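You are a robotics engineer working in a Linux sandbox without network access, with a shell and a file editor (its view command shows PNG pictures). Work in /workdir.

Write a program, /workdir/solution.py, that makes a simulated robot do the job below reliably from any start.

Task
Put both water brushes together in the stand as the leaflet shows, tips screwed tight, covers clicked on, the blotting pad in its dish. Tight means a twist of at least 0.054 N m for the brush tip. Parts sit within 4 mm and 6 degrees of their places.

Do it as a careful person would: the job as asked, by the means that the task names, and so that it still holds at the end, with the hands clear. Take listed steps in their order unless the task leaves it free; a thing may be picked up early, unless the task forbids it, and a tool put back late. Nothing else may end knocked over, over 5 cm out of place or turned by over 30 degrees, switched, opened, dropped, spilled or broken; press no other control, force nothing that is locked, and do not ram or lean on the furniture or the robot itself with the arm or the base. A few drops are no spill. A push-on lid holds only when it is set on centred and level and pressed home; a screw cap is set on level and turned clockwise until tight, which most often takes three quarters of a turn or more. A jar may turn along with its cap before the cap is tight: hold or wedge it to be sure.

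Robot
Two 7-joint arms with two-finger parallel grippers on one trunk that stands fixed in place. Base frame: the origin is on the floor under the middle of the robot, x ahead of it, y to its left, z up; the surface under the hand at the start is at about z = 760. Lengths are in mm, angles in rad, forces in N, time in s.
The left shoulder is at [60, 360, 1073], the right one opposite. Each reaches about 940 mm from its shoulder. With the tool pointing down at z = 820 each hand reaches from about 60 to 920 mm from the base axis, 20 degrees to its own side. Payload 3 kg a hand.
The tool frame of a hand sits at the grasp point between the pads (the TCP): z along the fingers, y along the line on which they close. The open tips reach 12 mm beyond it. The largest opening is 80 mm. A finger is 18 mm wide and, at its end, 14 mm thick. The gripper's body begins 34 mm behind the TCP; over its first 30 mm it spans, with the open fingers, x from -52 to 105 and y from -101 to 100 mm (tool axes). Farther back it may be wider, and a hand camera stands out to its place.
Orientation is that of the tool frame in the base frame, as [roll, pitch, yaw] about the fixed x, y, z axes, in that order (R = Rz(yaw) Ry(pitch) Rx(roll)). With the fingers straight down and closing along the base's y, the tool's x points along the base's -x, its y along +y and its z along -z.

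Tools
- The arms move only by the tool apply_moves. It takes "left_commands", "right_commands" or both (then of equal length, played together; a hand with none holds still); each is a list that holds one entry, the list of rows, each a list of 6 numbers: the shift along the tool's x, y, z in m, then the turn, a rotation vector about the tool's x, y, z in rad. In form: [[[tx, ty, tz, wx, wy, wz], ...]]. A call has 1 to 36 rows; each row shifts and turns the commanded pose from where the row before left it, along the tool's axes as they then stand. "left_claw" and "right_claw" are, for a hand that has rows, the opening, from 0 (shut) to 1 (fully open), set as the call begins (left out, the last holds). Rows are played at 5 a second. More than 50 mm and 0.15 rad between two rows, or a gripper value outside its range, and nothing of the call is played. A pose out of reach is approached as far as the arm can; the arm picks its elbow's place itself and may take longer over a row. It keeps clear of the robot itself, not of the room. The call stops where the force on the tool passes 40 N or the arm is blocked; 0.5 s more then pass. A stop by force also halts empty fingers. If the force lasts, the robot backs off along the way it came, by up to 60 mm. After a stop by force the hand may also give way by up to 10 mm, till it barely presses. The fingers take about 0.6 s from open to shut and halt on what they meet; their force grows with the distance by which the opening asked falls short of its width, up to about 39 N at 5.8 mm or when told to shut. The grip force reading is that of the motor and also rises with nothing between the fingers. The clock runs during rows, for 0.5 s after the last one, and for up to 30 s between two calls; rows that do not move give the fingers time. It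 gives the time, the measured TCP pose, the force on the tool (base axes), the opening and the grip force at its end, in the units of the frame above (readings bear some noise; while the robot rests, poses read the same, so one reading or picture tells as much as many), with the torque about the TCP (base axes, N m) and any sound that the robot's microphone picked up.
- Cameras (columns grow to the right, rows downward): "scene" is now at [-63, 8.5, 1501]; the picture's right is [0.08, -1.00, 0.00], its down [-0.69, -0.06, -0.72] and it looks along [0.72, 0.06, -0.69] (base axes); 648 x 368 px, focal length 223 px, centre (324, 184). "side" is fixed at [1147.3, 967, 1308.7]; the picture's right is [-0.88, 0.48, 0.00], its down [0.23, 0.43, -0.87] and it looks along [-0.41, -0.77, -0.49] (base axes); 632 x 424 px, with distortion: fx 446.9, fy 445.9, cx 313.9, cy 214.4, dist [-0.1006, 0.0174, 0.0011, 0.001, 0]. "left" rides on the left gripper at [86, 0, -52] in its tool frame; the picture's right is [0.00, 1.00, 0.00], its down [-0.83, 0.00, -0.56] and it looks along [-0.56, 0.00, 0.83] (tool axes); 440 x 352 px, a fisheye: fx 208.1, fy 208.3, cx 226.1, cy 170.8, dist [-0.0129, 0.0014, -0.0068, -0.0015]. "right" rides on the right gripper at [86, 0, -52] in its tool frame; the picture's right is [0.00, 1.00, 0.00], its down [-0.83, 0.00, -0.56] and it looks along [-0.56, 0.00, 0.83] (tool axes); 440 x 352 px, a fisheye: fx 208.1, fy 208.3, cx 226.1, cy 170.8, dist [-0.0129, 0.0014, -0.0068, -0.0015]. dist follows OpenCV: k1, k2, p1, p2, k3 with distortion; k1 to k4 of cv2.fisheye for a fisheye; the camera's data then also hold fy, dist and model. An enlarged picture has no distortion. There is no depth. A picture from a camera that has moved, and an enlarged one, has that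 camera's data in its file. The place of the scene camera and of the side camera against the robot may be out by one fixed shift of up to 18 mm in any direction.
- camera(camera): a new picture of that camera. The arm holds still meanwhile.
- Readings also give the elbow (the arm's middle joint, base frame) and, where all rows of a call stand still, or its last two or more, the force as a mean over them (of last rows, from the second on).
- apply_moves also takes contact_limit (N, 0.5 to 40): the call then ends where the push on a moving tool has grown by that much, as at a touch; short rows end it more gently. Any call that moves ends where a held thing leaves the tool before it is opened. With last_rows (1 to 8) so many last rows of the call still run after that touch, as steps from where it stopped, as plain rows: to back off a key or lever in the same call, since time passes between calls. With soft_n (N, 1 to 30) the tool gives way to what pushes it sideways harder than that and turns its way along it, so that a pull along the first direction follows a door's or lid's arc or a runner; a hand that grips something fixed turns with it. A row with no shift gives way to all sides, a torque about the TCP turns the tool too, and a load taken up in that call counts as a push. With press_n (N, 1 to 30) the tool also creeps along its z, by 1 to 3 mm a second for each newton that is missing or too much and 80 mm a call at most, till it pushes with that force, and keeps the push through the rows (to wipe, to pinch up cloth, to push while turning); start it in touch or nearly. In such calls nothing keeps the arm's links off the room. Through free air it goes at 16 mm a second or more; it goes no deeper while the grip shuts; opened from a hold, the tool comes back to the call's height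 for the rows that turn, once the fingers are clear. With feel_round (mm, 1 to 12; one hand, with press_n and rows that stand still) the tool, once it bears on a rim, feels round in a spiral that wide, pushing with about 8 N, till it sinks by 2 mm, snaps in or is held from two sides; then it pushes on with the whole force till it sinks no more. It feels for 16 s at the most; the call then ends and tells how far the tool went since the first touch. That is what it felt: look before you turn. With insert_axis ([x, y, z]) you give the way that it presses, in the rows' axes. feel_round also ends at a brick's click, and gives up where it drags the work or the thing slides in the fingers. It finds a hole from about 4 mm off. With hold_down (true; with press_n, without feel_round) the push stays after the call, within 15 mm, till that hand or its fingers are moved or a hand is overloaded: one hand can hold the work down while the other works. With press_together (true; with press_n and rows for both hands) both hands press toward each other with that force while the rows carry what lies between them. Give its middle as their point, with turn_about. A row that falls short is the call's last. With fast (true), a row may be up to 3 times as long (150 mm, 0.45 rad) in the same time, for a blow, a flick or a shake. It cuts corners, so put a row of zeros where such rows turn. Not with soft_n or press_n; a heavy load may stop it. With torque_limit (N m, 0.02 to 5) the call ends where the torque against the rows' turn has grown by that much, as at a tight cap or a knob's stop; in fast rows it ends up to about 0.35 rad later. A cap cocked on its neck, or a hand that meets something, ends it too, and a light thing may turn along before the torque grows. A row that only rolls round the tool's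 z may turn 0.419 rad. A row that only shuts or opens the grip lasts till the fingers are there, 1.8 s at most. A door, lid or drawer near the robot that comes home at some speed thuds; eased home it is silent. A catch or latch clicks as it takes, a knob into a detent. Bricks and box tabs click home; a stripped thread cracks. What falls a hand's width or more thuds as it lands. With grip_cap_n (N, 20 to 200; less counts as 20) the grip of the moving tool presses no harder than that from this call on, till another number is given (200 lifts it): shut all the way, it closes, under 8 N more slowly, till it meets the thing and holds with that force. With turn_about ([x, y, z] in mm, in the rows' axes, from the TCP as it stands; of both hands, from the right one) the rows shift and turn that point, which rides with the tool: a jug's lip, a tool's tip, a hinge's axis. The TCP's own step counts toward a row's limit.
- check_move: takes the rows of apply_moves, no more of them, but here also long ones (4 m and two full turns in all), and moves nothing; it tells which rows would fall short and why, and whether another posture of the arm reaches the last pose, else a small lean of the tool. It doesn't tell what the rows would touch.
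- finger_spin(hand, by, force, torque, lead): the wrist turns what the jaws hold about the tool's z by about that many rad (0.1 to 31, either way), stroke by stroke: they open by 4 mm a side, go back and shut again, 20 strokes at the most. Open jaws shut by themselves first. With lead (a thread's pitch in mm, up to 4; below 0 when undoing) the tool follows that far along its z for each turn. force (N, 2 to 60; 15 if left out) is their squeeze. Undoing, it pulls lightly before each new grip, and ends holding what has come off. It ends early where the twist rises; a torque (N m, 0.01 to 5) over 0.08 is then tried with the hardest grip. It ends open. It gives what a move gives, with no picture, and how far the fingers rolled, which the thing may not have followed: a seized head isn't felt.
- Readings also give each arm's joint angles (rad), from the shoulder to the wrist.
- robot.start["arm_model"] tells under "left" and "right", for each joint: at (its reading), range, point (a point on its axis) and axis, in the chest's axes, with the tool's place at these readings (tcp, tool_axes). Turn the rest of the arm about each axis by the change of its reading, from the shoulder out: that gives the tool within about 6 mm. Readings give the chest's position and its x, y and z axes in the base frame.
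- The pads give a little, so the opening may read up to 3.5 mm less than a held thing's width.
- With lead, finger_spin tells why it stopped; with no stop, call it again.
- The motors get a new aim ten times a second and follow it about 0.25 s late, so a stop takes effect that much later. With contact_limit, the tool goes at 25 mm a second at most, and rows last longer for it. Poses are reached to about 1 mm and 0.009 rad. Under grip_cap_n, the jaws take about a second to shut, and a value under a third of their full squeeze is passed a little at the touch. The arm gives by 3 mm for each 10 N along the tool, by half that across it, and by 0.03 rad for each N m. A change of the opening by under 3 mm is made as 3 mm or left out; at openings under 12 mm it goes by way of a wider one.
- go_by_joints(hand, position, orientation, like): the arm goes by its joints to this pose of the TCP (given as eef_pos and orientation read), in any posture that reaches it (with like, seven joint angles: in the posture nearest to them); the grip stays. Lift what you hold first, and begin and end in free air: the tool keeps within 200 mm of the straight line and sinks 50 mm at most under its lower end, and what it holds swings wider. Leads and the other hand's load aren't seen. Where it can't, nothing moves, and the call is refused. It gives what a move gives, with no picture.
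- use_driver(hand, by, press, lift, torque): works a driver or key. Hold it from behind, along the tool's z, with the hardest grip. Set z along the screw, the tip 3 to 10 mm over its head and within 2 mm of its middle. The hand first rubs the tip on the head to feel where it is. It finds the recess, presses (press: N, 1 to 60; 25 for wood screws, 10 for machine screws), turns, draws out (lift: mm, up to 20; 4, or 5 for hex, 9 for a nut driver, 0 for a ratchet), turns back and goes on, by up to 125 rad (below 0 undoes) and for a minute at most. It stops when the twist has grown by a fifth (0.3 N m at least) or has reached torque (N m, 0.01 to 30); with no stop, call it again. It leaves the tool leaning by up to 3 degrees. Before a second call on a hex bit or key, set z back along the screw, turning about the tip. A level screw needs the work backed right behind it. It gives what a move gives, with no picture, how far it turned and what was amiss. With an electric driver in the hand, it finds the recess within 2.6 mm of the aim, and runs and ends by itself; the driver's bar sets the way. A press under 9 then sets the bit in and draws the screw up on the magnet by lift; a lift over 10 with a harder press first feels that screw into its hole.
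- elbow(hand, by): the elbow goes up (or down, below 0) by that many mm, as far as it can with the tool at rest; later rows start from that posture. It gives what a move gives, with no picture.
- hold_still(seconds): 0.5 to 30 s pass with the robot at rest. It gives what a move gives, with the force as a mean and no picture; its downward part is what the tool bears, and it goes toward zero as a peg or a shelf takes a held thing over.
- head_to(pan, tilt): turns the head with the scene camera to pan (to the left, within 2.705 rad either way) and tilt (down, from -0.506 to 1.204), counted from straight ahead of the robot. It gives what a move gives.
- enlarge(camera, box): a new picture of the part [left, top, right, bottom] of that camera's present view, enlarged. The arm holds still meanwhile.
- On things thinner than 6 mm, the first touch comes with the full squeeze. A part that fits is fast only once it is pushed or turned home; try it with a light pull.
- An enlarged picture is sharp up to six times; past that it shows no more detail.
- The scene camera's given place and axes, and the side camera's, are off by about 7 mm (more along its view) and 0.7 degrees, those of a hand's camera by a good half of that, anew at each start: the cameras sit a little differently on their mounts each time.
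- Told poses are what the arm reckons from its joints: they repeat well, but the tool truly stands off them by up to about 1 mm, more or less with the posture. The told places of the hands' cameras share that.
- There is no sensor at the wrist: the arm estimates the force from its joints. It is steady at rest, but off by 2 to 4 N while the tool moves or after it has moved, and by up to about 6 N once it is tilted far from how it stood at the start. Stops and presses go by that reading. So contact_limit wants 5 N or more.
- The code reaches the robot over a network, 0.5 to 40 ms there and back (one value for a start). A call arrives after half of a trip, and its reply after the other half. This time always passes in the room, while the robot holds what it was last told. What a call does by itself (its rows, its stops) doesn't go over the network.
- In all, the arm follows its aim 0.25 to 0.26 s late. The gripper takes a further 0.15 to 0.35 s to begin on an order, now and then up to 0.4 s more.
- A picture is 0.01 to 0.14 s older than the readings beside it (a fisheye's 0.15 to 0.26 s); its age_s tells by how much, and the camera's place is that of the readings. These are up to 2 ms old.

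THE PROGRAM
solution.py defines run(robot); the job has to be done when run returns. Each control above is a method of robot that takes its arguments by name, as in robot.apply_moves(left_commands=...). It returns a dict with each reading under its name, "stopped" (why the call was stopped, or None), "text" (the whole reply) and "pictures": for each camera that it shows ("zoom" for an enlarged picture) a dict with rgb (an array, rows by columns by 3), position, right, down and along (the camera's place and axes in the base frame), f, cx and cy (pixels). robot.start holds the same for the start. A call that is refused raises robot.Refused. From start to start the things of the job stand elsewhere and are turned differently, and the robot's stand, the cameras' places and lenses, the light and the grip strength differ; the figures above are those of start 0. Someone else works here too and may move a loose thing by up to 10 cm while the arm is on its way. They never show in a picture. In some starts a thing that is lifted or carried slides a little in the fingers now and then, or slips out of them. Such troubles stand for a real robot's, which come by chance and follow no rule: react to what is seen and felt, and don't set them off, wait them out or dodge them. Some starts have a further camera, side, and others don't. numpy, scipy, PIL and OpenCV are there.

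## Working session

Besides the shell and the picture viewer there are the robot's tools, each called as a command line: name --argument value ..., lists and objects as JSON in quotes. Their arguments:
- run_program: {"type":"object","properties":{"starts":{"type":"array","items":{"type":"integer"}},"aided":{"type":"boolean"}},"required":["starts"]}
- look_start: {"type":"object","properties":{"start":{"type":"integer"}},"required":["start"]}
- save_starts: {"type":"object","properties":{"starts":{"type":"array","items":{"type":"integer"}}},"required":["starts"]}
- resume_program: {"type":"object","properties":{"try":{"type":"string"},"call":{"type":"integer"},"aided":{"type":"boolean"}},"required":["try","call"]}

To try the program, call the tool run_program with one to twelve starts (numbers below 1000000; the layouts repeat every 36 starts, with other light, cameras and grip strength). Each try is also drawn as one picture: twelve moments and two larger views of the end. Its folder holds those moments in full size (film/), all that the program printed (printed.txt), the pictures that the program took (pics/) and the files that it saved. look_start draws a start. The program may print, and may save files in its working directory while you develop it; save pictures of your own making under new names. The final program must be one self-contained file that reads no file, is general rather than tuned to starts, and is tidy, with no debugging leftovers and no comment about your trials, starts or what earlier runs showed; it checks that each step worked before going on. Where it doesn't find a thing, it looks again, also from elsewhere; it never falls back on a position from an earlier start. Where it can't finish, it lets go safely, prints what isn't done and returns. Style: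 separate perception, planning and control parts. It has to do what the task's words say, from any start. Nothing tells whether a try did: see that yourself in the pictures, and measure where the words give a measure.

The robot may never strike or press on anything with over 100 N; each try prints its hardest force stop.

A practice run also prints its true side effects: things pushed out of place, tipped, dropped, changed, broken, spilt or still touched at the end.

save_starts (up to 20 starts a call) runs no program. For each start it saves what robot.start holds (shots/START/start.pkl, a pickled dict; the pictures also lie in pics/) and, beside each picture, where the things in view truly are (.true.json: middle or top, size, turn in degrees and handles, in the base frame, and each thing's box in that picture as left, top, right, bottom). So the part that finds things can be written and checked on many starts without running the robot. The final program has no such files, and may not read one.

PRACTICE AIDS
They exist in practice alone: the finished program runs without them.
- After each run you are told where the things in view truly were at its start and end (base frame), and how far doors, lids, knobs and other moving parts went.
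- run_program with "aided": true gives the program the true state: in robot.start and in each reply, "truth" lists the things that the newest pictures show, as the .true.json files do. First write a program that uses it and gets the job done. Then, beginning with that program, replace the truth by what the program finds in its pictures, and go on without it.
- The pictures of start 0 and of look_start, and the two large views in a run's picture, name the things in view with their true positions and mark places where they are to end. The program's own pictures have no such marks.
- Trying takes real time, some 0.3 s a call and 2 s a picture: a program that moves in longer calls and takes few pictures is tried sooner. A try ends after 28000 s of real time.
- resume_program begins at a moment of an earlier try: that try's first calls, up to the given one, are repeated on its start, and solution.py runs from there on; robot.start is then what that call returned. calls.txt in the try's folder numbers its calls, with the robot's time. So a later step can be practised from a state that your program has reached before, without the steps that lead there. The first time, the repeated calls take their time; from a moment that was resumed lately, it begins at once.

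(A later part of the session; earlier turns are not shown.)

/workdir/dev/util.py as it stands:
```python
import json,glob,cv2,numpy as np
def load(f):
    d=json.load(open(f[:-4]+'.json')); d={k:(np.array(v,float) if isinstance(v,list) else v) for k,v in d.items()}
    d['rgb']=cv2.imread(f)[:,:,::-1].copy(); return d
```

```bash
cd /workdir; head -c 29000 dev/src/f_*.py
```

```text
# ======================================================================================
# The job
# ======================================================================================

# The camera's bearing, its lean from upright and the hand's heading in degrees, and the distance.
CALIBRATION_VIEWS = ((0, 20, 0, 330), (0, 45, 0, 150), (60, 25, 80, 190), (0, 8, 170, 160), (-60, 25, -80, 260))


def slanting(bearing, lean):
    """The direction of a look from a bearing that leans from straight down."""
    return -level(bearing) * math.sin(lean) - Z * math.cos(lean)


@dataclass
class Hold:
    """A part in a hand, with its pose in the tool frame."""
    arm: Arm
    part: Part
    offset: np.ndarray
    width: float

    def points(self):
        return transform(self.offset, self.part.shape.vertices()[::3])

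    def lost(self):
        return self.arm.opening < self.width - 5.5


class Bench:
    """What is known of the bench, and the ways to look at it and to move over it."""

    def __init__(self, robot):
        self.link = Link(robot)
        self.arms = [Arm(self.link, side) for side in ('left', 'right')]
        self.stand = self.board = self.leaflet = self.hold = None
        self.head_shift, self.head_balance = np.zeros(3), None
        self.parts = [Part(PAD, 'magenta'), *(Part(BARREL, colour) for colour in HOLES),
                      *(Part(TIPS[colour], colour) for colour in HOLES), *(Part(COVER, colour) for colour in HOLES)]

    def part(self, colour, kind):
        return next(part for part in self.parts if (part.colour, part.kind) == (colour, kind))

    def others(self, *without):
        """The parts that are known to lie or stand somewhere."""
        held = self.hold.part if self.hold else None
        return [part for part in self.parts if part.frame is not None and part is not held and part not in without]

    def screens(self, *without):
        """The things that may hide a part."""
        boxes = stand_boxes(self.stand) + leaflet_boxes(self.leaflet)
        return boxes + [box for part in self.others(*without) for box in part.shape.boxes(part.frame)]

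    def boxes(self, *without):
        """Everything that the arms have to keep clear of."""
        if self.leaflet is None:
            return [Box.spanning(np.eye(4), (400, -900, 0), (1400, 900, TABLE_HEIGHT + 200))]
        return bench_boxes(self.board) + self.screens(*without)

    def arms_near(self, point):
        return sorted(self.arms, key=lambda arm: np.linalg.norm(arm.planner.chain.shoulder - point))

    # Moving

    def travel(self, arm, postures, goal=None):
        """Swings an arm to the first of some postures to which there is a clear way."""
        load = self.hold.points() if self.hold and self.hold.arm is arm else None
        boxes = self.boxes()
        for joints in postures:
            route = arm.planner.route(arm.joints, joints, arm.opening, load, boxes)
            if route is not None:
                if joints is not arm.planner.rest:
                    self.rest(self.arms[1 - self.arms.index(arm)])
                for stop in route[:-1]:
                    arm.swing(stop)
                arm.swing(joints, goal)
                return
        raise Trouble(f'the {arm.side} arm has no clear way')

    def rest(self, arm):
        if np.abs(arm.joints - arm.planner.rest).max() > 0.3:
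            self.travel(arm, [arm.planner.rest])

    def aim_camera(self, arm, target, direction, distances, heading=None, without=()):
        """Brings a hand's camera to where it sees a target along a direction; tells whether it could.

        With a heading, the camera's side of the hand points as nearly that way as it can.
        """
        boxes, screens = self.boxes(), self.screens(*without)
        for distance in distances:
            if any(box.hides(target - direction * distance, target[None] + Z)[0] for box in screens):
                continue
            options = []
            for goal in viewing_poses(arm.mount, target, direction, distance):
                if goal[2, 2] < -0.45 and arm.planner.hand_gap(goal, FULL_OPENING, boxes) > 18:
                    astray = 0 if heading is None else 4 * angle_between(goal[:3, 0] * (1, 1, 0), level(heading))
                    options += [(cost + astray, joints, goal)
                                for cost, joints in arm.planner.postures(goal, boxes, arm.joints)[:1]]
            for _, joints, goal in sorted(options, key=lambda option: option[0])[:3]:
                if arm.planner.route(arm.joints, joints, arm.opening, None, boxes) is not None:
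                    self.travel(arm, [joints], goal)
                    return True
        return False

    # Looking

    def head_view(self, target, width):
        """An enlarged picture from the head, this many mm wide at the target."""
        for arm in self.arms:
            self.rest(arm)
        lens = self.link.robot.start['pictures']['scene']
        offset = target - lens['position']
        self.link.call('head_to', pan=heading_of(offset), tilt=math.atan2(-offset[2], np.linalg.norm(offset[:2])))
        self.link.call('hold_still', seconds=0.5)
        size = np.array(lens['rgb'].shape[1::-1])
        half = np.minimum(size / size[0] * lens['f'] * width / 2 / np.linalg.norm(offset), size / 2)
        box = [int(value) for value in (*(size / 2 - half), *(size / 2 + half))]
        view = View(self.link.call('enlarge', camera='scene', box=box)['pictures']['zoom'], balance=self.head_balance)
        view.frame = shifted(view.frame, self.head_shift)
        return view

    def get_bearings(self):
        """Finds the stand and the leaflet with the head, then measures the stand with each hand."""
        for x, y in ((700, 0), (700, 250), (700, -250), (500, 0)):
            around = pose((x, y, TABLE_HEIGHT + STAND_TO_TABLE))
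            view = self.head_view(around[:3, 3], 800)
            score, seen = spot_stand(view, around, 260)
            if score > 0.65:
                break
        else:
            raise Trouble('the stand was not found')
        self.stand = self.board = seen
        self.head_balance = white_balance([view], seen)
        self.leaflet = fit_leaflet(self.head_view(transform(seen, (-40, 260, 40)), 750), seen)
        for arm in self.arms:
            self.calibrate(arm)
        self.head_shift = self.stand[:3, 3] - seen[:3, 3]
        self.leaflet = shifted(self.leaflet, self.head_shift)

    def calibrate(self, arm):
        """Looks at the stand from several sides, to learn where it is and how the hand's camera sits."""
        home = heading_of(arm.planner.chain.shoulder - self.stand[:3, 3])
        for further in (0, 40):
            views, guess = [], self.stand
            for side, lean, heading, distance in CALIBRATION_VIEWS:
                if self.aim_camera(arm, transform(guess, (0, -20, 0)), slanting(home + side * DEG, lean * DEG),
                                   distance + further + np.array([0, 40]), home + heading * DEG):
                    margin = 8 if views else 30
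                    views.append(arm.look(transform(guess, corners((-36 - margin, -100 - margin, -5),
                                                                   (36 + margin, 50 + margin, 0)))))
                    score, seen = spot_stand(views[0], self.stand, 40)
                    guess = seen if score > 0.6 else guess
            fit = calibrate(views, guess)
            if fit.support > 0.6:
                self.stand = self.board = fit.frame
                arm.correction, arm.balance = arm.correction @ fit.correction, white_balance(views, fit.frame)
                return
        raise Trouble(f'the {arm.side} camera did not find the stand')

    def note(self, view, parts, low, high):
        """Takes down where a wide view shows loose parts, if that is not where they were."""
        surface = self.board @ pose(-Z * STAND_TO_BOARD)
        known = [part for part in self.others(*parts) if part.seated or part.sure]
        found = spot_parts(view, parts, surface, low, high, known, stand_boxes(self.stand) + leaflet_boxes(self.leaflet))
        for part, frame in found.items():
            hub = transform(frame, part.shape.hub)
            if part.frame is None or np.linalg.norm(np.cross(part.hub - hub, unit(hub - view.eye))) > 9:
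                part.frame, part.sure = frame, False

    def survey(self):
        """Looks over the bench with the head."""
        view = self.head_view(transform(self.board, (-10, -30, -STAND_TO_BOARD)), 800)
        self.note(view, [part for part in self.parts if not part.seated], (-200, -410), (220, 340))

    def search(self, part):
        """Looks for a part from above with the hands, first near the stand and then further out."""
        for x, y in ((20, -20), (20, 130), (20, -190), (-100, 60), (-100, -140), (160, 60), (160, -140),
                     (0, -380), (170, 260), (170, -360), (300, 0), (0, -560)):
            target = transform(self.board, (x, y, 0))
            for arm in self.arms_near(target):
                home = heading_of(arm.planner.chain.shoulder - target)
                if any(self.aim_camera(arm, target, slanting(home, lean * DEG), (260, 330), home) for lean in (5, 25, 45)):
                    view = arm.look(target + corners((-120, -120, -35), (120, 120, -35)))
                    loose = [other for other in self.parts if other.colour == part.colour and not other.seated]
                    self.note(view, [other for other in loose if other is part or not other.sure],
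                              (x - 170, y - 170), (x + 170, y + 170))
                    break
            if part.frame is not None and self.inspect(part):
                return
        raise Trouble(f'the {part.name} was not found')

    def inspect(self, part):
        """Measures a loose part from two sides; forgets its place if it is not there."""
        axis = heading_of(part.frame[:3, 0 if part.shape is PAD else 2])
        views = []
        for arm in self.arms_near(part.hub):
            home = heading_of(arm.planner.chain.shoulder - part.hub)
            slants = [slanting(axis + bearing * DEG, lean * DEG) for lean in (32, 16)
                      for bearing in (40, -40, 140, -140, 0, 180)] + [slanting(home, lean * DEG) for lean in (5, 25, 45)]
            while slants and len(views) < 2:
                taken = [unit(part.hub - view.eye) for view in views]
                slants = [slant for slant in slants if all(angle_between(slant, other) > 25 * DEG for other in taken)]
                slants.sort(key=lambda slant: sum(slant @ other for other in taken) if taken
                            else slant @ level(home) + 2 * abs(slant[2] + 0.85))
                if slants and self.aim_camera(arm, part.hub, slants.pop(0), (190, 250, 320), without=[part]):
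                    views.append(arm.look(part.extent(12 if part.sure else 24)))
            if views:
                break
        others = [other for other in self.others(part) if other.sure or np.linalg.norm(other.hub - part.hub) > 15]
        screens = [box for other in others if other.sure for box in other.shape.boxes(other.frame)]
        part.frame = measure_lying(views, part, others, stand_boxes(self.stand) + leaflet_boxes(self.leaflet) + screens)
        part.sure = part.frame is not None
        return part.sure

    def locate(self, part):
        """Finds out exactly where a loose part and its neighbours are now."""
        for _ in range(2):
            self.survey()
            if part.frame is not None and self.inspect(part):
                break
        else:
            self.search(part)
        for other in self.others(part):
            if not other.sure and np.linalg.norm(other.hub - part.hub) < 45 + other.shape.length / 2:
                rough = other.frame
                if not self.inspect(other):
                    other.frame = rough

    def look_in_hand(self, view):
        """Measures how the held part sits in the fingers."""
        hold, tool = self.hold, self.hold.arm.tool
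        part = hold.part
        if part.shape is PAD:
            guess = max((tool @ hold.offset @ symmetry for symmetry in symmetries(PAD)),
                        key=lambda frame: frame[:3, 1] @ tool[:3, 1] - frame[:3, 2] @ tool[:3, 2])
            spread = (3, 0.4, 3, 0.008, 0.1, 0.008)
        else:
            guess = tool @ hold.offset
            if part.shape.round:
                guess = pose(guess[:3, 3], axes(guess[:3, 2], np.cross(tool[:3, 1], guess[:3, 2])))
            spread = np.array([2.5, 0.4, 4, 0.008, 0.1, 0])
            if abs(guess[:3, 1] @ tool[:3, 1]) < 0.5:
                spread = spread[[1, 0, 2, 4, 3, 5]]
        pivot = Z * transform(inverse(guess), tool[:3, 3])[2]
        fit = fit_part([view], part, guess, spread, pivot=pivot)
        if fit.cover < 0.5 or fit.support < 0.3:
            raise Trouble(f'the {part.name} cannot be made out in the fingers')
        return inverse(tool) @ fit.frame


class Job(Bench):
    """The steps of the leaflet."""

    HOVER = 45.0
    ATTEMPTS = 6

    # Taking and shifting

    def choose_grasp(self, part, for_seating, extra=()):
        """The best grasp that an arm can make: the arm, the grasp and postures above it; or None."""
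        boxes = self.boxes(part) + list(extra)
        options = []
        for grasp in clear_grasps(part, boxes, for_seating)[:400]:
            if options and (len(options) > 5 or grasp.cost > min(option[0] for option in options) - 1.5):
                break
            tool = part.frame @ inverse(grasp.offset)
            for arm in self.arms_near(part.hub):
                ways = arm.planner.entry([shifted(tool, Z * self.HOVER), tool], boxes, arm.planner.ready)
                if not ways:
                    continue
                seats = [(0,)]
                if for_seating:
                    seats = seatings(arm.planner, part, grasp.offset, grasp.width, self.stand, boxes, ways[0][1])
                if seats:
                    options.append((grasp.cost + 0.5 * (ways[0][0] + seats[0][0]), arm, grasp, [way[1] for way in ways]))
        return min(options, key=lambda option: option[0])[1:] if options else None

    def take(self, part, arm, grasp, postures):
        """Grips a part where a last look shows it, and lifts it."""
        tool = part.frame @ inverse(grasp.offset)
        arm.grip(grasp.opening, grip_cap_n=200)
        self.travel(arm, postures, shifted(tool, Z * self.HOVER))
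        view = arm.look(part.extent(10))
        frame = part.frame if part.shape is PAD else upright_frame(part)
        spread = (1.5, 1.5, 0.3, 0.01, 0.01, 0.05) if part.shape is PAD else (0.3, 2, 1.5, 0.06, 0.01, 0)
        seen = Part(part.shape, part.colour, frame if part.shape.round else part.frame)
        fit = fit_part([view], seen, seen.frame, spread, self.others(part), self.screens(part), part.shape.hub)
        change = fit.frame @ inverse(seen.frame)
        if fit.cover < 0.6 or np.linalg.norm(transform(change, part.hub) - part.hub) > 4:
            part.sure = False
            raise Trouble(f'the {part.name} is no longer where it was')
        part.frame = change @ part.frame
        tool = shifted(change @ tool, Z * (tool - change @ tool)[2, 3])
        arm.settle(shifted(tool, Z * 22), 0.5)
        part.sure = False
        if arm.touch(tool, step=2.0):
            if arm.tool[2, 3] - tool[2, 3] > 2.5:
                raise Trouble(f'the fingers met something on their way to the {part.name}')
            arm.move(shifted(arm.tool, Z * 1.5))
        arm.grip(grasp.width - 4 if part.shape is PAD else 0)
        self.hold = Hold(arm, part, inverse(arm.tool) @ part.frame, grasp.width)
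        if self.hold.lost() or arm.opening > grasp.width + 2:
            arm.grip(grasp.opening)
            self.hold = None
            raise Trouble(f'the fingers did not close on the {part.name}')
        self.hold.offset = centred(self.hold.offset, part.shape, grasp.width)
        arm.move(shifted(arm.tool, Z * self.HOVER), step=12)

    def lay_down(self):
        """Lays the held part on a free place of the board, where it is easy to take."""
        hold = self.hold
        arm, part, boxes = hold.arm, hold.part, self.boxes()
        for frame in resting_places(part, self.board, boxes)[:150]:
            tools = [frame @ symmetry @ inverse(hold.offset) for symmetry in symmetries(part.shape)]
            tools = [tool for tool in sorted(tools, key=lambda tool: tool[2, 2])[:4 if part.shape is PAD else 1]
                     if arm.planner.hand_gap(shifted(tool, Z * 6), hold.width + 12, boxes) > 1]
            for tool in tools:
                ways = arm.planner.entry([shifted(tool, Z * self.HOVER), tool], boxes, arm.joints)
                if ways:
                    self.travel(arm, [joints for _, joints in ways], shifted(tool, Z * self.HOVER))
                    arm.move(shifted(tool, Z * 12))
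                    arm.touch(shifted(tool, Z * -4), force=6, step=1.0)
                    arm.grip(hold.width + 12)
                    part.frame, self.hold = frame, None
                    arm.move(shifted(arm.tool, Z * self.HOVER), step=12)
                    return
        raise Trouble(f'there is no place to lay the {part.name}')

    def shift(self, part):
        """Brings a located part that lies badly to where it can be taken for seating."""
        choice = self.choose_grasp(part, for_seating=False)
        if choice is None:
            raise Trouble(f'the {part.name} cannot be reached')
        self.take(part, *choice)
        self.lay_down()

    def fetch(self, part):
        for _ in range(3):
            self.locate(part)
            choice = self.choose_grasp(part, for_seating=True)
            if choice is not None:
                self.take(part, *choice)
                return
            self.shift(part)
        raise Trouble(f'the {part.name} cannot be taken the right way round')

    def make_room(self, part):
        """Shifts a part that the upright brushes would later keep the hand from."""
        brushes = [box for colour in HOLES for box in
                   [Box.spanning(self.stand, (-9, HOLES[colour] - 10, 0), (9, HOLES[colour] + 10, 126))]]
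        if part.frame is not None and min(box.distance(part.hub + Z * 50) for box in brushes) > 125:
            return
        self.locate(part)
        if self.choose_grasp(part, True, brushes) is None and self.choose_grasp(part, False) is not None:
            self.shift(part)

    # Seating

    def measure_seat(self, views, part):
        """Where the held part's seat is, as the holding hand sees it."""
        carried = Part(part.shape, part.colour, self.hold.arm.tool @ self.hold.offset)
        if part.kind in ('pad', 'barrel'):
            screens = [box for other in self.others() for box in other.shape.boxes(other.frame)]
            fit = fit_stand(views, self.stand, screens, reaches=(12, 8, 5, 3, 2))
            if fit.support < 0.45:
                raise Trouble('the stand cannot be made out')
            return seat_of(part, fit.frame)
        barrel = self.part(part.colour, 'barrel')
        standing = Part(standing_shape(part.colour, part.kind == 'cover'), part.colour)
        height = TIP_SET_ON if part.kind == 'tip' else COVER_HOME
        fit = fit_part(views, standing, seat_of(barrel, self.stand), (1.2, 1.2, 1.0, 0.006, 0.006, 0.05),
                       boxes=stand_boxes(self.stand), pivot=Z * height)
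        if fit.cover < 0.5 or fit.support < 0.3:
            raise Trouble(f'the {barrel.name} cannot be made out in the stand')
        return pose(transform(fit.frame, Z * height), self.stand[:3, :3])

    def line_up(self, symmetry):
        """Looks at the held part and its seat from two places above it; gives the tool's pose for seating."""
        hold = self.hold
        arm, part = hold.arm, hold.part
        seat, views = seat_of(part, self.stand), []
        reach = 36 if part.kind in ('pad', 'barrel') else 16
        mouth = transform(seat, corners((-reach, -reach, ENTRY[part.kind] - 15), (reach, reach, ENTRY[part.kind] + 2)))
        for station in range(2):
            arm.settle(seating_stations(seat @ symmetry @ inverse(hold.offset), part.kind)[station], 1.5)
            if hold.lost():
                raise Trouble(f'the {part.name} slipped out')
            part.frame = arm.tool @ hold.offset
            view = arm.look(np.vstack([part.extent(3), mouth]))
            hold.offset = nearest_twin(self.look_in_hand(view), hold.offset, part.shape)
            view.screens += part.shape.boxes(arm.tool @ hold.offset)
            views.append(view)
        return self.measure_seat(views, part) @ symmetry @ inverse(hold.offset)

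    def lower(self, tool, aside):
        """Lowers the held part into its seat; tells whether it went down all the way."""
        arm, kind = self.hold.arm, self.hold.part.kind
        tool = shifted(tool, aside)
        arm.settle(shifted(tool, Z * (ENTRY[kind] + 3)), 0.25)
        if not arm.touch(shifted(tool, Z * 5), step=1.5):
            arm.touch(shifted(tool, Z * -3), step=0.8)
        if self.hold.lost():
            raise Trouble(f'the {self.hold.part.name} slipped out')
        return arm.tool[2, 3] - tool[2, 3] < {'pad': 3.5, 'barrel': 4, 'tip': 2.2, 'cover': 4}[kind]

    def seat(self, part):
        """Takes a part and sets it into its seat."""
        if self.hold is None:
            self.fetch(part)
        hold = self.hold
        arm = hold.arm
        ways = seatings(arm.planner, part, hold.offset, hold.width, self.stand, self.boxes(), arm.joints)
        if not ways:
            self.lay_down()
            raise Trouble(f'the {part.name} sat badly in the fingers')
        symmetry = ways[0][1]
        first = seating_stations(seat_of(part, self.stand) @ symmetry @ inverse(hold.offset), part.kind)[0]
        self.travel(arm, [joints for _, twin, joints in ways if twin is symmetry], first)
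        for aside in ((0, 0), (0, 0), (0.9, 0), (-0.9, 0), (0, 0.9), (0, -0.9)):
            tool = self.line_up(symmetry)
            if self.lower(tool, np.array([*aside, 0])):
                break
            arm.move(shifted(arm.tool, Z * (tool[2, 3] + ENTRY[part.kind] + 12 - arm.tool[2, 3])), step=6)
        else:
            self.lay_down()
            raise Trouble(f'the {part.name} would not go into its seat')
        if part.kind == 'cover':
            part.fastened = any(arm.press(force) for force in (16, 24, 31))
        self.let_go(part)

    def let_go(self, part):
        arm = self.hold.arm
        arm.grip(self.hold.width + (7 if part.kind == 'pad' else 11))
        part.frame, part.sure, part.seated, self.hold = seat_of(part, self.stand), True, True, None
        away = Z * 50 if part.kind == 'pad' else -arm.tool[:3, 2] * 45 + Z * 10
        arm.move(shifted(arm.tool, away), step=10)

    # Fastening

    def reach_over(self, place, opening):
        """Brings a hand, fingers down, above a point over the brushes; gives the arm and its pose at the point."""
        boxes, options = self.boxes(), []
        for arm in self.arms_near(place):
            for heading in np.arange(0, 360, 45) * DEG:
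                tool = pose(place, axes(-Z, level(heading)))
                for cost, joints in arm.planner.entry([shifted(tool, Z * 55), tool], boxes, arm.planner.ready)[:1]:
                    options.append((cost + 2 * abs(joints[6] - arm.planner.ready[6]), arm, tool, joints))
        if not options:
            raise Trouble('no hand reaches over the stand')
        _, arm, tool, joints = min(options, key=lambda option: option[0])
        arm.grip(opening, grip_cap_n=200)
        self.travel(arm, [joints], shifted(tool, Z * 55))
        return arm, tool

    def see_seated(self, arm, part, spread):
        """Measures a part on its barrel from where the hand is."""
        view = arm.look(part.extent(10))
        below = [other for other in self.others(part) if other.colour == part.colour]
        screens = self.screens(part, *below)
        return fit_part([view], part, part.frame, spread, below, screens, part.shape.hub)

    def screw(self, tip):
        """Screws a tip tight from above, and turns its barrel back to the middle of its play."""
        grip_height = 26.0
        arm, tool = self.reach_over(transform(tip.frame, Z * grip_height), 28)
        fit = self.see_seated(arm, tip, (1.5, 1.5, 0.7, 0.01, 0.01, 0))
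        if fit.cover < 0.6 or fit.support < 0.3:
            tip.frame, tip.sure, tip.seated = None, False, False
            raise Trouble(f'the {tip.name} is not on its barrel')
        tool = shifted(tool, (transform(fit.frame, Z * 15) - tool[:3, 3]) * (1, 1, 0))
        lowest = shifted(tool, Z * (seat_of(tip, self.stand)[2, 3] - TIP_SET_ON + TIP_HOME + grip_height - tool[2, 3]))
        arm.settle(shifted(tool, Z * 14))
        if arm.touch(tool, step=1.5):
            arm.move(shifted(arm.tool, Z * 2.5))
        rolled, stops = 0.0, 0
        while stops < 2 and rolled < 12 * math.pi:
            room = arm.tool[2, 3] - lowest[2, 3]
            lead = {'lead': 1.5} if room > 0.7 else {}
            step, tight = arm.spin(2 * math.pi, force=15, torque=0.09, **lead)
            rolled += step
            stops = stops + 1 if tight and (stops == 0 or step < 0.3) else int(tight)
            if step < 0.05 and not tight:
                break
        tip.fastened = stops >= 2
        if tip.fastened:
            tip.frame = shifted(seat_of(tip, self.stand), Z * (TIP_HOME - TIP_SET_ON))
            arm.grip(0, grip_cap_n=20)
            arm.move(nudged(arm.tool, [0, 0, 0, 0, 0, -5.5 * DEG]))
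        arm.grip(28)
        arm.move(shifted(arm.tool, Z * 55), step=12)
        if not tip.fastened:
            raise Trouble(f'the {tip.name} did not come tight')

    def push_home(self, cover):
        """Presses a cover down with the shut fingers until it clicks."""
        arm, tool = self.reach_over(transform(cover.frame, Z * (COVER.length + FINGER_REACH)), 0)
        arm.settle(shifted(tool, Z * 15))
        arm.touch(shifted(tool, Z * -4), step=1.0)
        cover.fastened = any(arm.press(force) for force in (22, 30))
        arm.move(shifted(arm.tool, Z * 55), step=12)
        if not cover.fastened:
            raise Trouble(f'the {cover.name} did not click')

    # The order of the work

    def recover(self):
        """Gets a hand that is down among the things clear again."""
        if self.hold and self.hold.lost():
            self.hold.part.frame, self.hold = None, None
        for arm in self.arms:
            if self.leaflet is not None and arm.planner.hand_gap(arm.tool, arm.opening, self.boxes()) < 15:
                arm.aim = arm.tool
                arm.move(shifted(arm.tool, Z * 50), step=10)

    def persist(self, step, *arguments):
        for attempt in range(self.ATTEMPTS):
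            try:
                return step(*arguments)
            except Trouble as trouble:
                print(f'Trying again: {trouble}.')
                if attempt == self.ATTEMPTS - 1:
                    raise
                self.recover()

    def fit(self, part):
        if not part.seated:
            self.seat(part)
        if part.kind == 'tip' and not part.fastened:
            self.screw(part)
        if part.kind == 'cover' and not part.fastened:
            self.push_home(part)

    def work(self):
        self.persist(self.get_bearings)
        self.persist(self.survey)
        pad, *rest = self.parts
        self.persist(self.fit, pad)
        for part in rest:
            if part.kind != 'barrel':
                self.persist(self.make_room, part)
        for part in rest:
            self.persist(self.fit, part)

    def undone(self):
        return [part.name for part in self.parts
                if not part.seated or (part.kind in ('tip', 'cover') and not part.fastened)]

    def finish(self):
        """Lays down what is still held and takes the hands clear."""
        for step in (self.recover, lambda: self.hold and self.lay_down(), *(lambda arm=arm: self.rest(arm) for arm in self.arms)):
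            try:
                step()
            except Trouble as trouble:
                print(f'While clearing up: {trouble}.')


def run(robot):
    job = Job(robot)
    try:
        job.work()
    except Trouble as trouble:
        print(f'Giving up: {trouble}.')
    job.finish()
    print(f'Not done: {", ".join(job.undone())}.' if job.undone() else 'Done.')
```

```bash
cd /workdir; tail -c +29001 dev/src/f_*.py; cat dev/lab.py; ls runs | tail -5; ls shots | wc -l
```

```text
import glob,pickle,time,json,sys
for _f in sorted(glob.glob('/workdir/dev/src/[a-f]_*.py')): exec(compile(open(_f).read(),_f,'exec'))
exec(open('/workdir/dev/util.py').read())
np.set_printoptions(precision=2,suppress=True,linewidth=200)
def draw(view,things,scale=1,boxes=(),text=''):
    im=cv2.resize(np.clip(view.rgb,0,255).astype(np.uint8)[:,:,::-1],None,fx=scale,fy=scale,interpolation=cv2.INTER_CUBIC)
    for shape,frame in things:
        P,N=shape_outline(shape,boxes)(view,frame)
        for u in view.project(transform(frame,P)): cv2.circle(im,tuple(np.round(((u+.5)*scale-.5)*16).astype(int)),10,(0,255,0),-1,cv2.LINE_AA,4)
    cv2.putText(im,text,(3,14),0,0.45,(0,255,255),1)
    return im
def drawbox(im,view,box,scale=1):
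    C=transform(box.frame,corners(-box.half,box.half)); U=((view.project(C)+.5)*scale).astype(int)
    for i in range(8):
        for b in(1,2,4):
            if not i&b: cv2.line(im,tuple(U[i]),tuple(U[i|b]),(0,0,255),1,cv2.LINE_AA)
def sheet(ims,cols,out='/tmp/m.png'):
    H=max(i.shape[0] for i in ims);W=max(i.shape[1] for i in ims); M=np.zeros(((len(ims)+cols-1)//cols*H,cols*W,3),np.uint8)
    for k,i in enumerate(ims): M[k//cols*H:k//cols*H+i.shape[0],k%cols*W:k%cols*W+i.shape[1]]=i
    cv2.imwrite(out,M)
016_start0
017_start0
018_start1
018_start4
019_start0
36
```

```bash
cd /workdir; wc -l runs/019_start0/printed.txt; tail -n 60 runs/019_start0/printed.txt | cut -c1-230; cat dev/util.py
```

```text
221 runs/019_start0/printed.txt
[546 755s] choose_grasp orange barrel right seating=True off [ 1.94 -0.   50.48] toolz [-0.97 -0.   -0.24] open 27 cost 0.3 q [ 0.28  0.82  0.02  1.49  0.32  0.82 -1.5 ] 
[550 763s]  fit take orange barrel [ 739.97 -120.6   780.74] hd -90 tilt 89.7 sup 0.95 cov 0.93 d [0.45 0.54 0.56] [-0.03  0.37  0.  ]  true [ 0.03  0.6  -0.74] yaw 0.0 tilt 90
[554 771s] take orange barrel right w 16.3 F 39.4 
[559 778s]  fit look_in_hand orange barrel [703.58  30.21 886.09] hd 173 tilt 1.1 sup 0.70 cov 0.90 d [-0.85  0.09  0.3 ] [ 0.25  1.14 -0.01]  true [-0.58 -0.21 -1.09] yaw 92.0 tilt 0
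[562 781s]  fit look_in_hand orange barrel [729.66  29.7  873.85] hd 2 tilt 0.7 sup 0.90 cov 0.91 d [0.72 0.02 0.2 ] [-0.2 -1.  -0. ]  true [ 0.34  0.3  -1.85] yaw 92.0 tilt 1
[562 781s]  stand [730.18  54.76 800.14] -0.04 sup 0.94
[565 788s] lower True left [ 0.43 -0.06  1.14] F [-1.1  4.9  4.7] q [ 0.56  0.9   0.07  1.59 -2.31  0.86 -0.53] 
[567 792s] let_go orange barrel  
[571 798s]  spot missing []
[577 809s]  fit measure_lying blue tip [ 646.38 -178.67  771.07] hd -59 tilt 102.7 sup 0.86 cov 0.95 d [-0.86 -0.8   0.19] [ 1.39 -2.67  0.  ]  true [-0.38 -0.33 -0.07] yaw -100.0 tilt 103
[577 809s]  fit measure_lying blue tip [ 632.56 -155.41  774.08] hd 122 tilt 92.0 sup 0.40 cov 0.83 d [-0.03  1.21  1.38] [ 1.87  7.99 -0.08]  true [ 13.44 -23.59  -3.08] yaw -100.0 tilt 103
[577 809s] choose_grasp blue tip none 
[577 809s] choose_grasp blue tip right seating=False off [ 7.82  3.97 13.65] toolz [-0.82 -0.42 -0.38] open 43 cost 9.6 q [ 0.22  0.56 -0.04  2.02  1.28  0.79  0.8 ] 
[581 822s]  fit take blue tip [ 646.64 -179.16  770.9 ] hd -58 tilt 102.5 sup 0.73 cov 0.93 d [-0.07  0.14  0.58] [0.48 0.13 0.  ]  true [-0.64  0.16  0.1 ] yaw -100.0 tilt 103
[585 830s] take blue tip right w 15.0 F 38.6 
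Trying again: go_by_joints was refused: it found no way there; nothing moved.
[592 838s]  fit look_in_hand blue tip [708.5   81.   935.13] hd -4 tilt 5.0 sup 0.67 cov 0.70 d [ 4.68 -0.33 -0.01] [ 0.29  4.94 -0.01]  true [-7.5  -0.   -2.13] yaw -175.0 tilt 4
[595 841s]  fit look_in_hand blue tip [728.3   80.54 922.51] hd -175 tilt 4.5 sup 0.69 cov 0.72 d [-0.62  0.09 -0.34] [ 0.43 -4.65  0.01]  true [-5.3   0.46 -2.51] yaw -174.0 tilt 9
[595 841s]  fit measure_seat blue barrel [731.14  80.11 821.97] hd 98 tilt 0.1 sup 0.91 cov 0.92 d [0.9  0.18 0.51] [-0.11 -0.02 -1.34]  true [-0.14 -0.11 -0.97] yaw 90.0 tilt 0
[601 849s] lower False left [0.55 0.85 5.72] F [0.2 3.2 4. ] q [ 1.44  1.28 -1.09  1.64 -0.15 -0.01  1.42] 
[605 852s]  fit look_in_hand blue tip [702.02  81.06 934.67] hd -167 tilt 0.5 sup 0.68 cov 0.72 d [ 0.26 -0.1  -0.08] [ 0.65 -0.7  -0.  ]  true [-5.02  0.94 -1.67] yaw -174.0 tilt 4
[608 855s]  fit look_in_hand blue tip [729.52  79.91 923.99] hd 166 tilt 2.3 sup 0.66 cov 0.73 d [0.29 0.23 0.75] [-0.06 -2.34  0.  ]  true [-5.52  0.09 -2.99] yaw -175.0 tilt 3
[608 855s]  fit measure_seat blue barrel [732.    80.12 822.07] hd 58 tilt 0.2 sup 0.91 cov 0.92 d [1.86 0.26 0.62] [-0.19  0.12 -0.26]  true [-1.   -0.12 -1.07] yaw 90.0 tilt 0
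[614 862s] lower False left [-0.63 -0.33  6.01] F [-1.5  3.7  5. ] q [ 1.41  1.21 -1.03  1.64 -0.16  0.03  1.35] 
[618 866s]  fit look_in_hand blue tip [703.75  80.78 934.93] hd 158 tilt 0.6 sup 0.72 cov 0.72 d [ 1.43 -0.25 -0.18] [-0.18 -0.91 -0.  ]  true [-6.75  0.22 -1.93] yaw -174.0 tilt 1
[621 869s]  fit look_in_hand blue tip [725.21  80.68 922.24] hd -179 tilt 1.1 sup 0.79 cov 0.68 d [-4.34  0.22 -1.06] [ 0.29 -0.97  0.01]  true [-2.21  0.32 -1.24] yaw -174.0 tilt 0
[621 869s]  fit measure_seat blue barrel [731.78  80.21 821.96] hd 49 tilt 0.3 sup 0.89 cov 0.91 d [1.7  0.38 0.51] [-0.24  0.21 -0.15]  true [-0.78  0.79 -0.96] yaw 90.0 tilt 0
[627 877s] lower True left [1.2  0.13 0.29] F [-2.2  1.5  8.4] q [ 1.37  1.19 -0.98  1.61 -0.16  0.05  1.3 ] 
[629 882s] let_go blue tip  
[633 892s] reach_over left q [ 0.38  0.68  0.02  1.4  -0.01  1.06 -1.17] 
[635 893s]  fit see_seated blue tip [730.58  81.32 892.76] hd -79 tilt 0.1 sup 0.73 cov 0.85 d [ 0.35  1.33 -0.19] [ 0.07  0.01 -0.  ]  true [-0.58 -0.32  0.24] yaw -175.0 tilt 0
[641 931s] spin (6.283, False) [731.   81.1 889.5] F [-1.2 -0.4 -1.3] q7 -1.115 
[642 961s] spin (6.283, False) [731.3  82.1 888.5] F [-1.9  0.  -0.5] q7 -1.094 
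[643 991s] spin (6.283, False) [731.8  81.9 887.4] F [-0.5 -0.2 -1.4] q7 -1.089 
[644 1003s] STOP finger_spin the twist at the wrist rose to the torque asked for
[644 1003s] spin (0.209, True) [731.5  82.  887.3] F [-0.7 -0.3  0.3] q7 -1.428 
[645 1015s] STOP finger_spin the twist at the wrist rose to the torque asked for
[645 1015s] spin (0.035, True) [731.6  81.9 887.2] F [-0.7  0.6 -1. ] q7 -1.618 
[653 1028s]  spot missing []
[659 1040s]  fit measure_lying orange tip [ 794.91 -152.9   770.97] hd 15 tilt 104.0 sup 0.80 cov 0.99 d [-0.76 -0.46  1.  ] [-0.05 -4.    0.04]  true [ 0.09 -0.1   0.03] yaw 52.0 tilt 105
[659 1040s]  fit measure_lying orange tip [ 766.08 -160.17  773.  ] hd -167 tilt 88.2 sup 0.32 cov 0.89 d [-1.83  0.46  3.65] [-1.9  11.8   0.08]  true [28.92  7.17 -2.  ] yaw 52.0 tilt 105
[659 1040s] choose_grasp orange tip right seating=True off [ 5.46 -0.    9.33] toolz [-0.99  0.    0.12] open 26 cost 1.6 q [ 0.3   1.02 -0.04  1.09  0.04  1.15 -3.14] 
[663 1046s]  fit take orange tip [ 795.14 -153.13  771.32] hd 15 tilt 103.9 sup 0.77 cov 0.99 d [0.36 0.24 0.07] [-0.15  0.08 -0.  ]  true [-0.14  0.13 -0.32] yaw 52.0 tilt 105
[667 1054s] take orange tip right w 15.2 F 39.3 
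[672 1062s]  fit look_in_hand orange tip [697.86  30.51 939.27] hd 81 tilt 0.5 sup 0.72 cov 0.94 d [4.31 0.08 3.44] [0.65 0.05 0.04]  true [ 4.14  0.49 -4.27] yaw 166.0 tilt 1
[675 1065s]  fit look_in_hand orange tip [730.81  29.59 923.21] hd -178 tilt 3.4 sup 0.78 cov 0.95 d [-1.98 -0.06 -0.11] [-0.13  3.53  0.01]  true [ 4.19  0.41 -3.21] yaw 166.0 tilt 1
[675 1065s]  fit measure_seat orange barrel [730.51  29.79 822.3 ] hd 18 tilt 0.1 sup 0.99 cov 0.92 d [ 0.25 -0.19  0.85] [-0.03  0.08 -0.38]  true [ 0.49  0.21 -1.3 ] yaw 92.0 tilt 0
[681 1073s] lower False left [0.01 0.23 3.09] F [1.1 3.9 2.4] q [ 0.63  0.87  0.04  1.67 -2.43  1.18 -0.4 ] 
[685 1077s]  fit look_in_hand orange tip [698.99  29.68 933.16] hd -3 tilt 10.5 sup 0.60 cov 0.94 d [ 7.4   0.05 -1.18] [ -0.37 -10.18  -0.03]  true [ 4.01  0.32 -2.16] yaw 166.0 tilt 4
[688 1080s]  fit look_in_hand orange tip [729.23  29.7  922.74] hd 0 tilt 7.4 sup 0.65 cov 0.89 d [ 3.16 -0.1   0.09] [-0.05 -7.2  -0.01]  true [ 4.77  0.3  -1.74] yaw 166.0 tilt 15
[688 1080s]  fit measure_seat orange barrel [728.75  30.56 820.58] hd 69 tilt 0.0 sup 0.00 cov 0.37 d [-1.57  0.58 -0.87] [-0.03  0.01  0.15]  true [24.25 -0.56 31.42] yaw 91.0 tilt 15
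Trying again: the orange barrel cannot be made out in the stand.
Trying again: there is no place to lay the orange tip.
Trying again: there is no place to lay the orange tip.
Trying again: there is no place to lay the orange tip.
Trying again: there is no place to lay the orange tip.
Trying again: there is no place to lay the orange tip.
Giving up: there is no place to lay the orange tip.
While clearing up: there is no place to lay the orange tip.
Not done: orange tip, blue cover, orange cover.
import json,glob,cv2,numpy as np
def load(f):
    d=json.load(open(f[:-4]+'.json')); d={k:(np.array(v,float) if isinstance(v,list) else v) for k,v in d.items()}
    d['rgb']=cv2.imread(f)[:,:,::-1].copy(); return d
```

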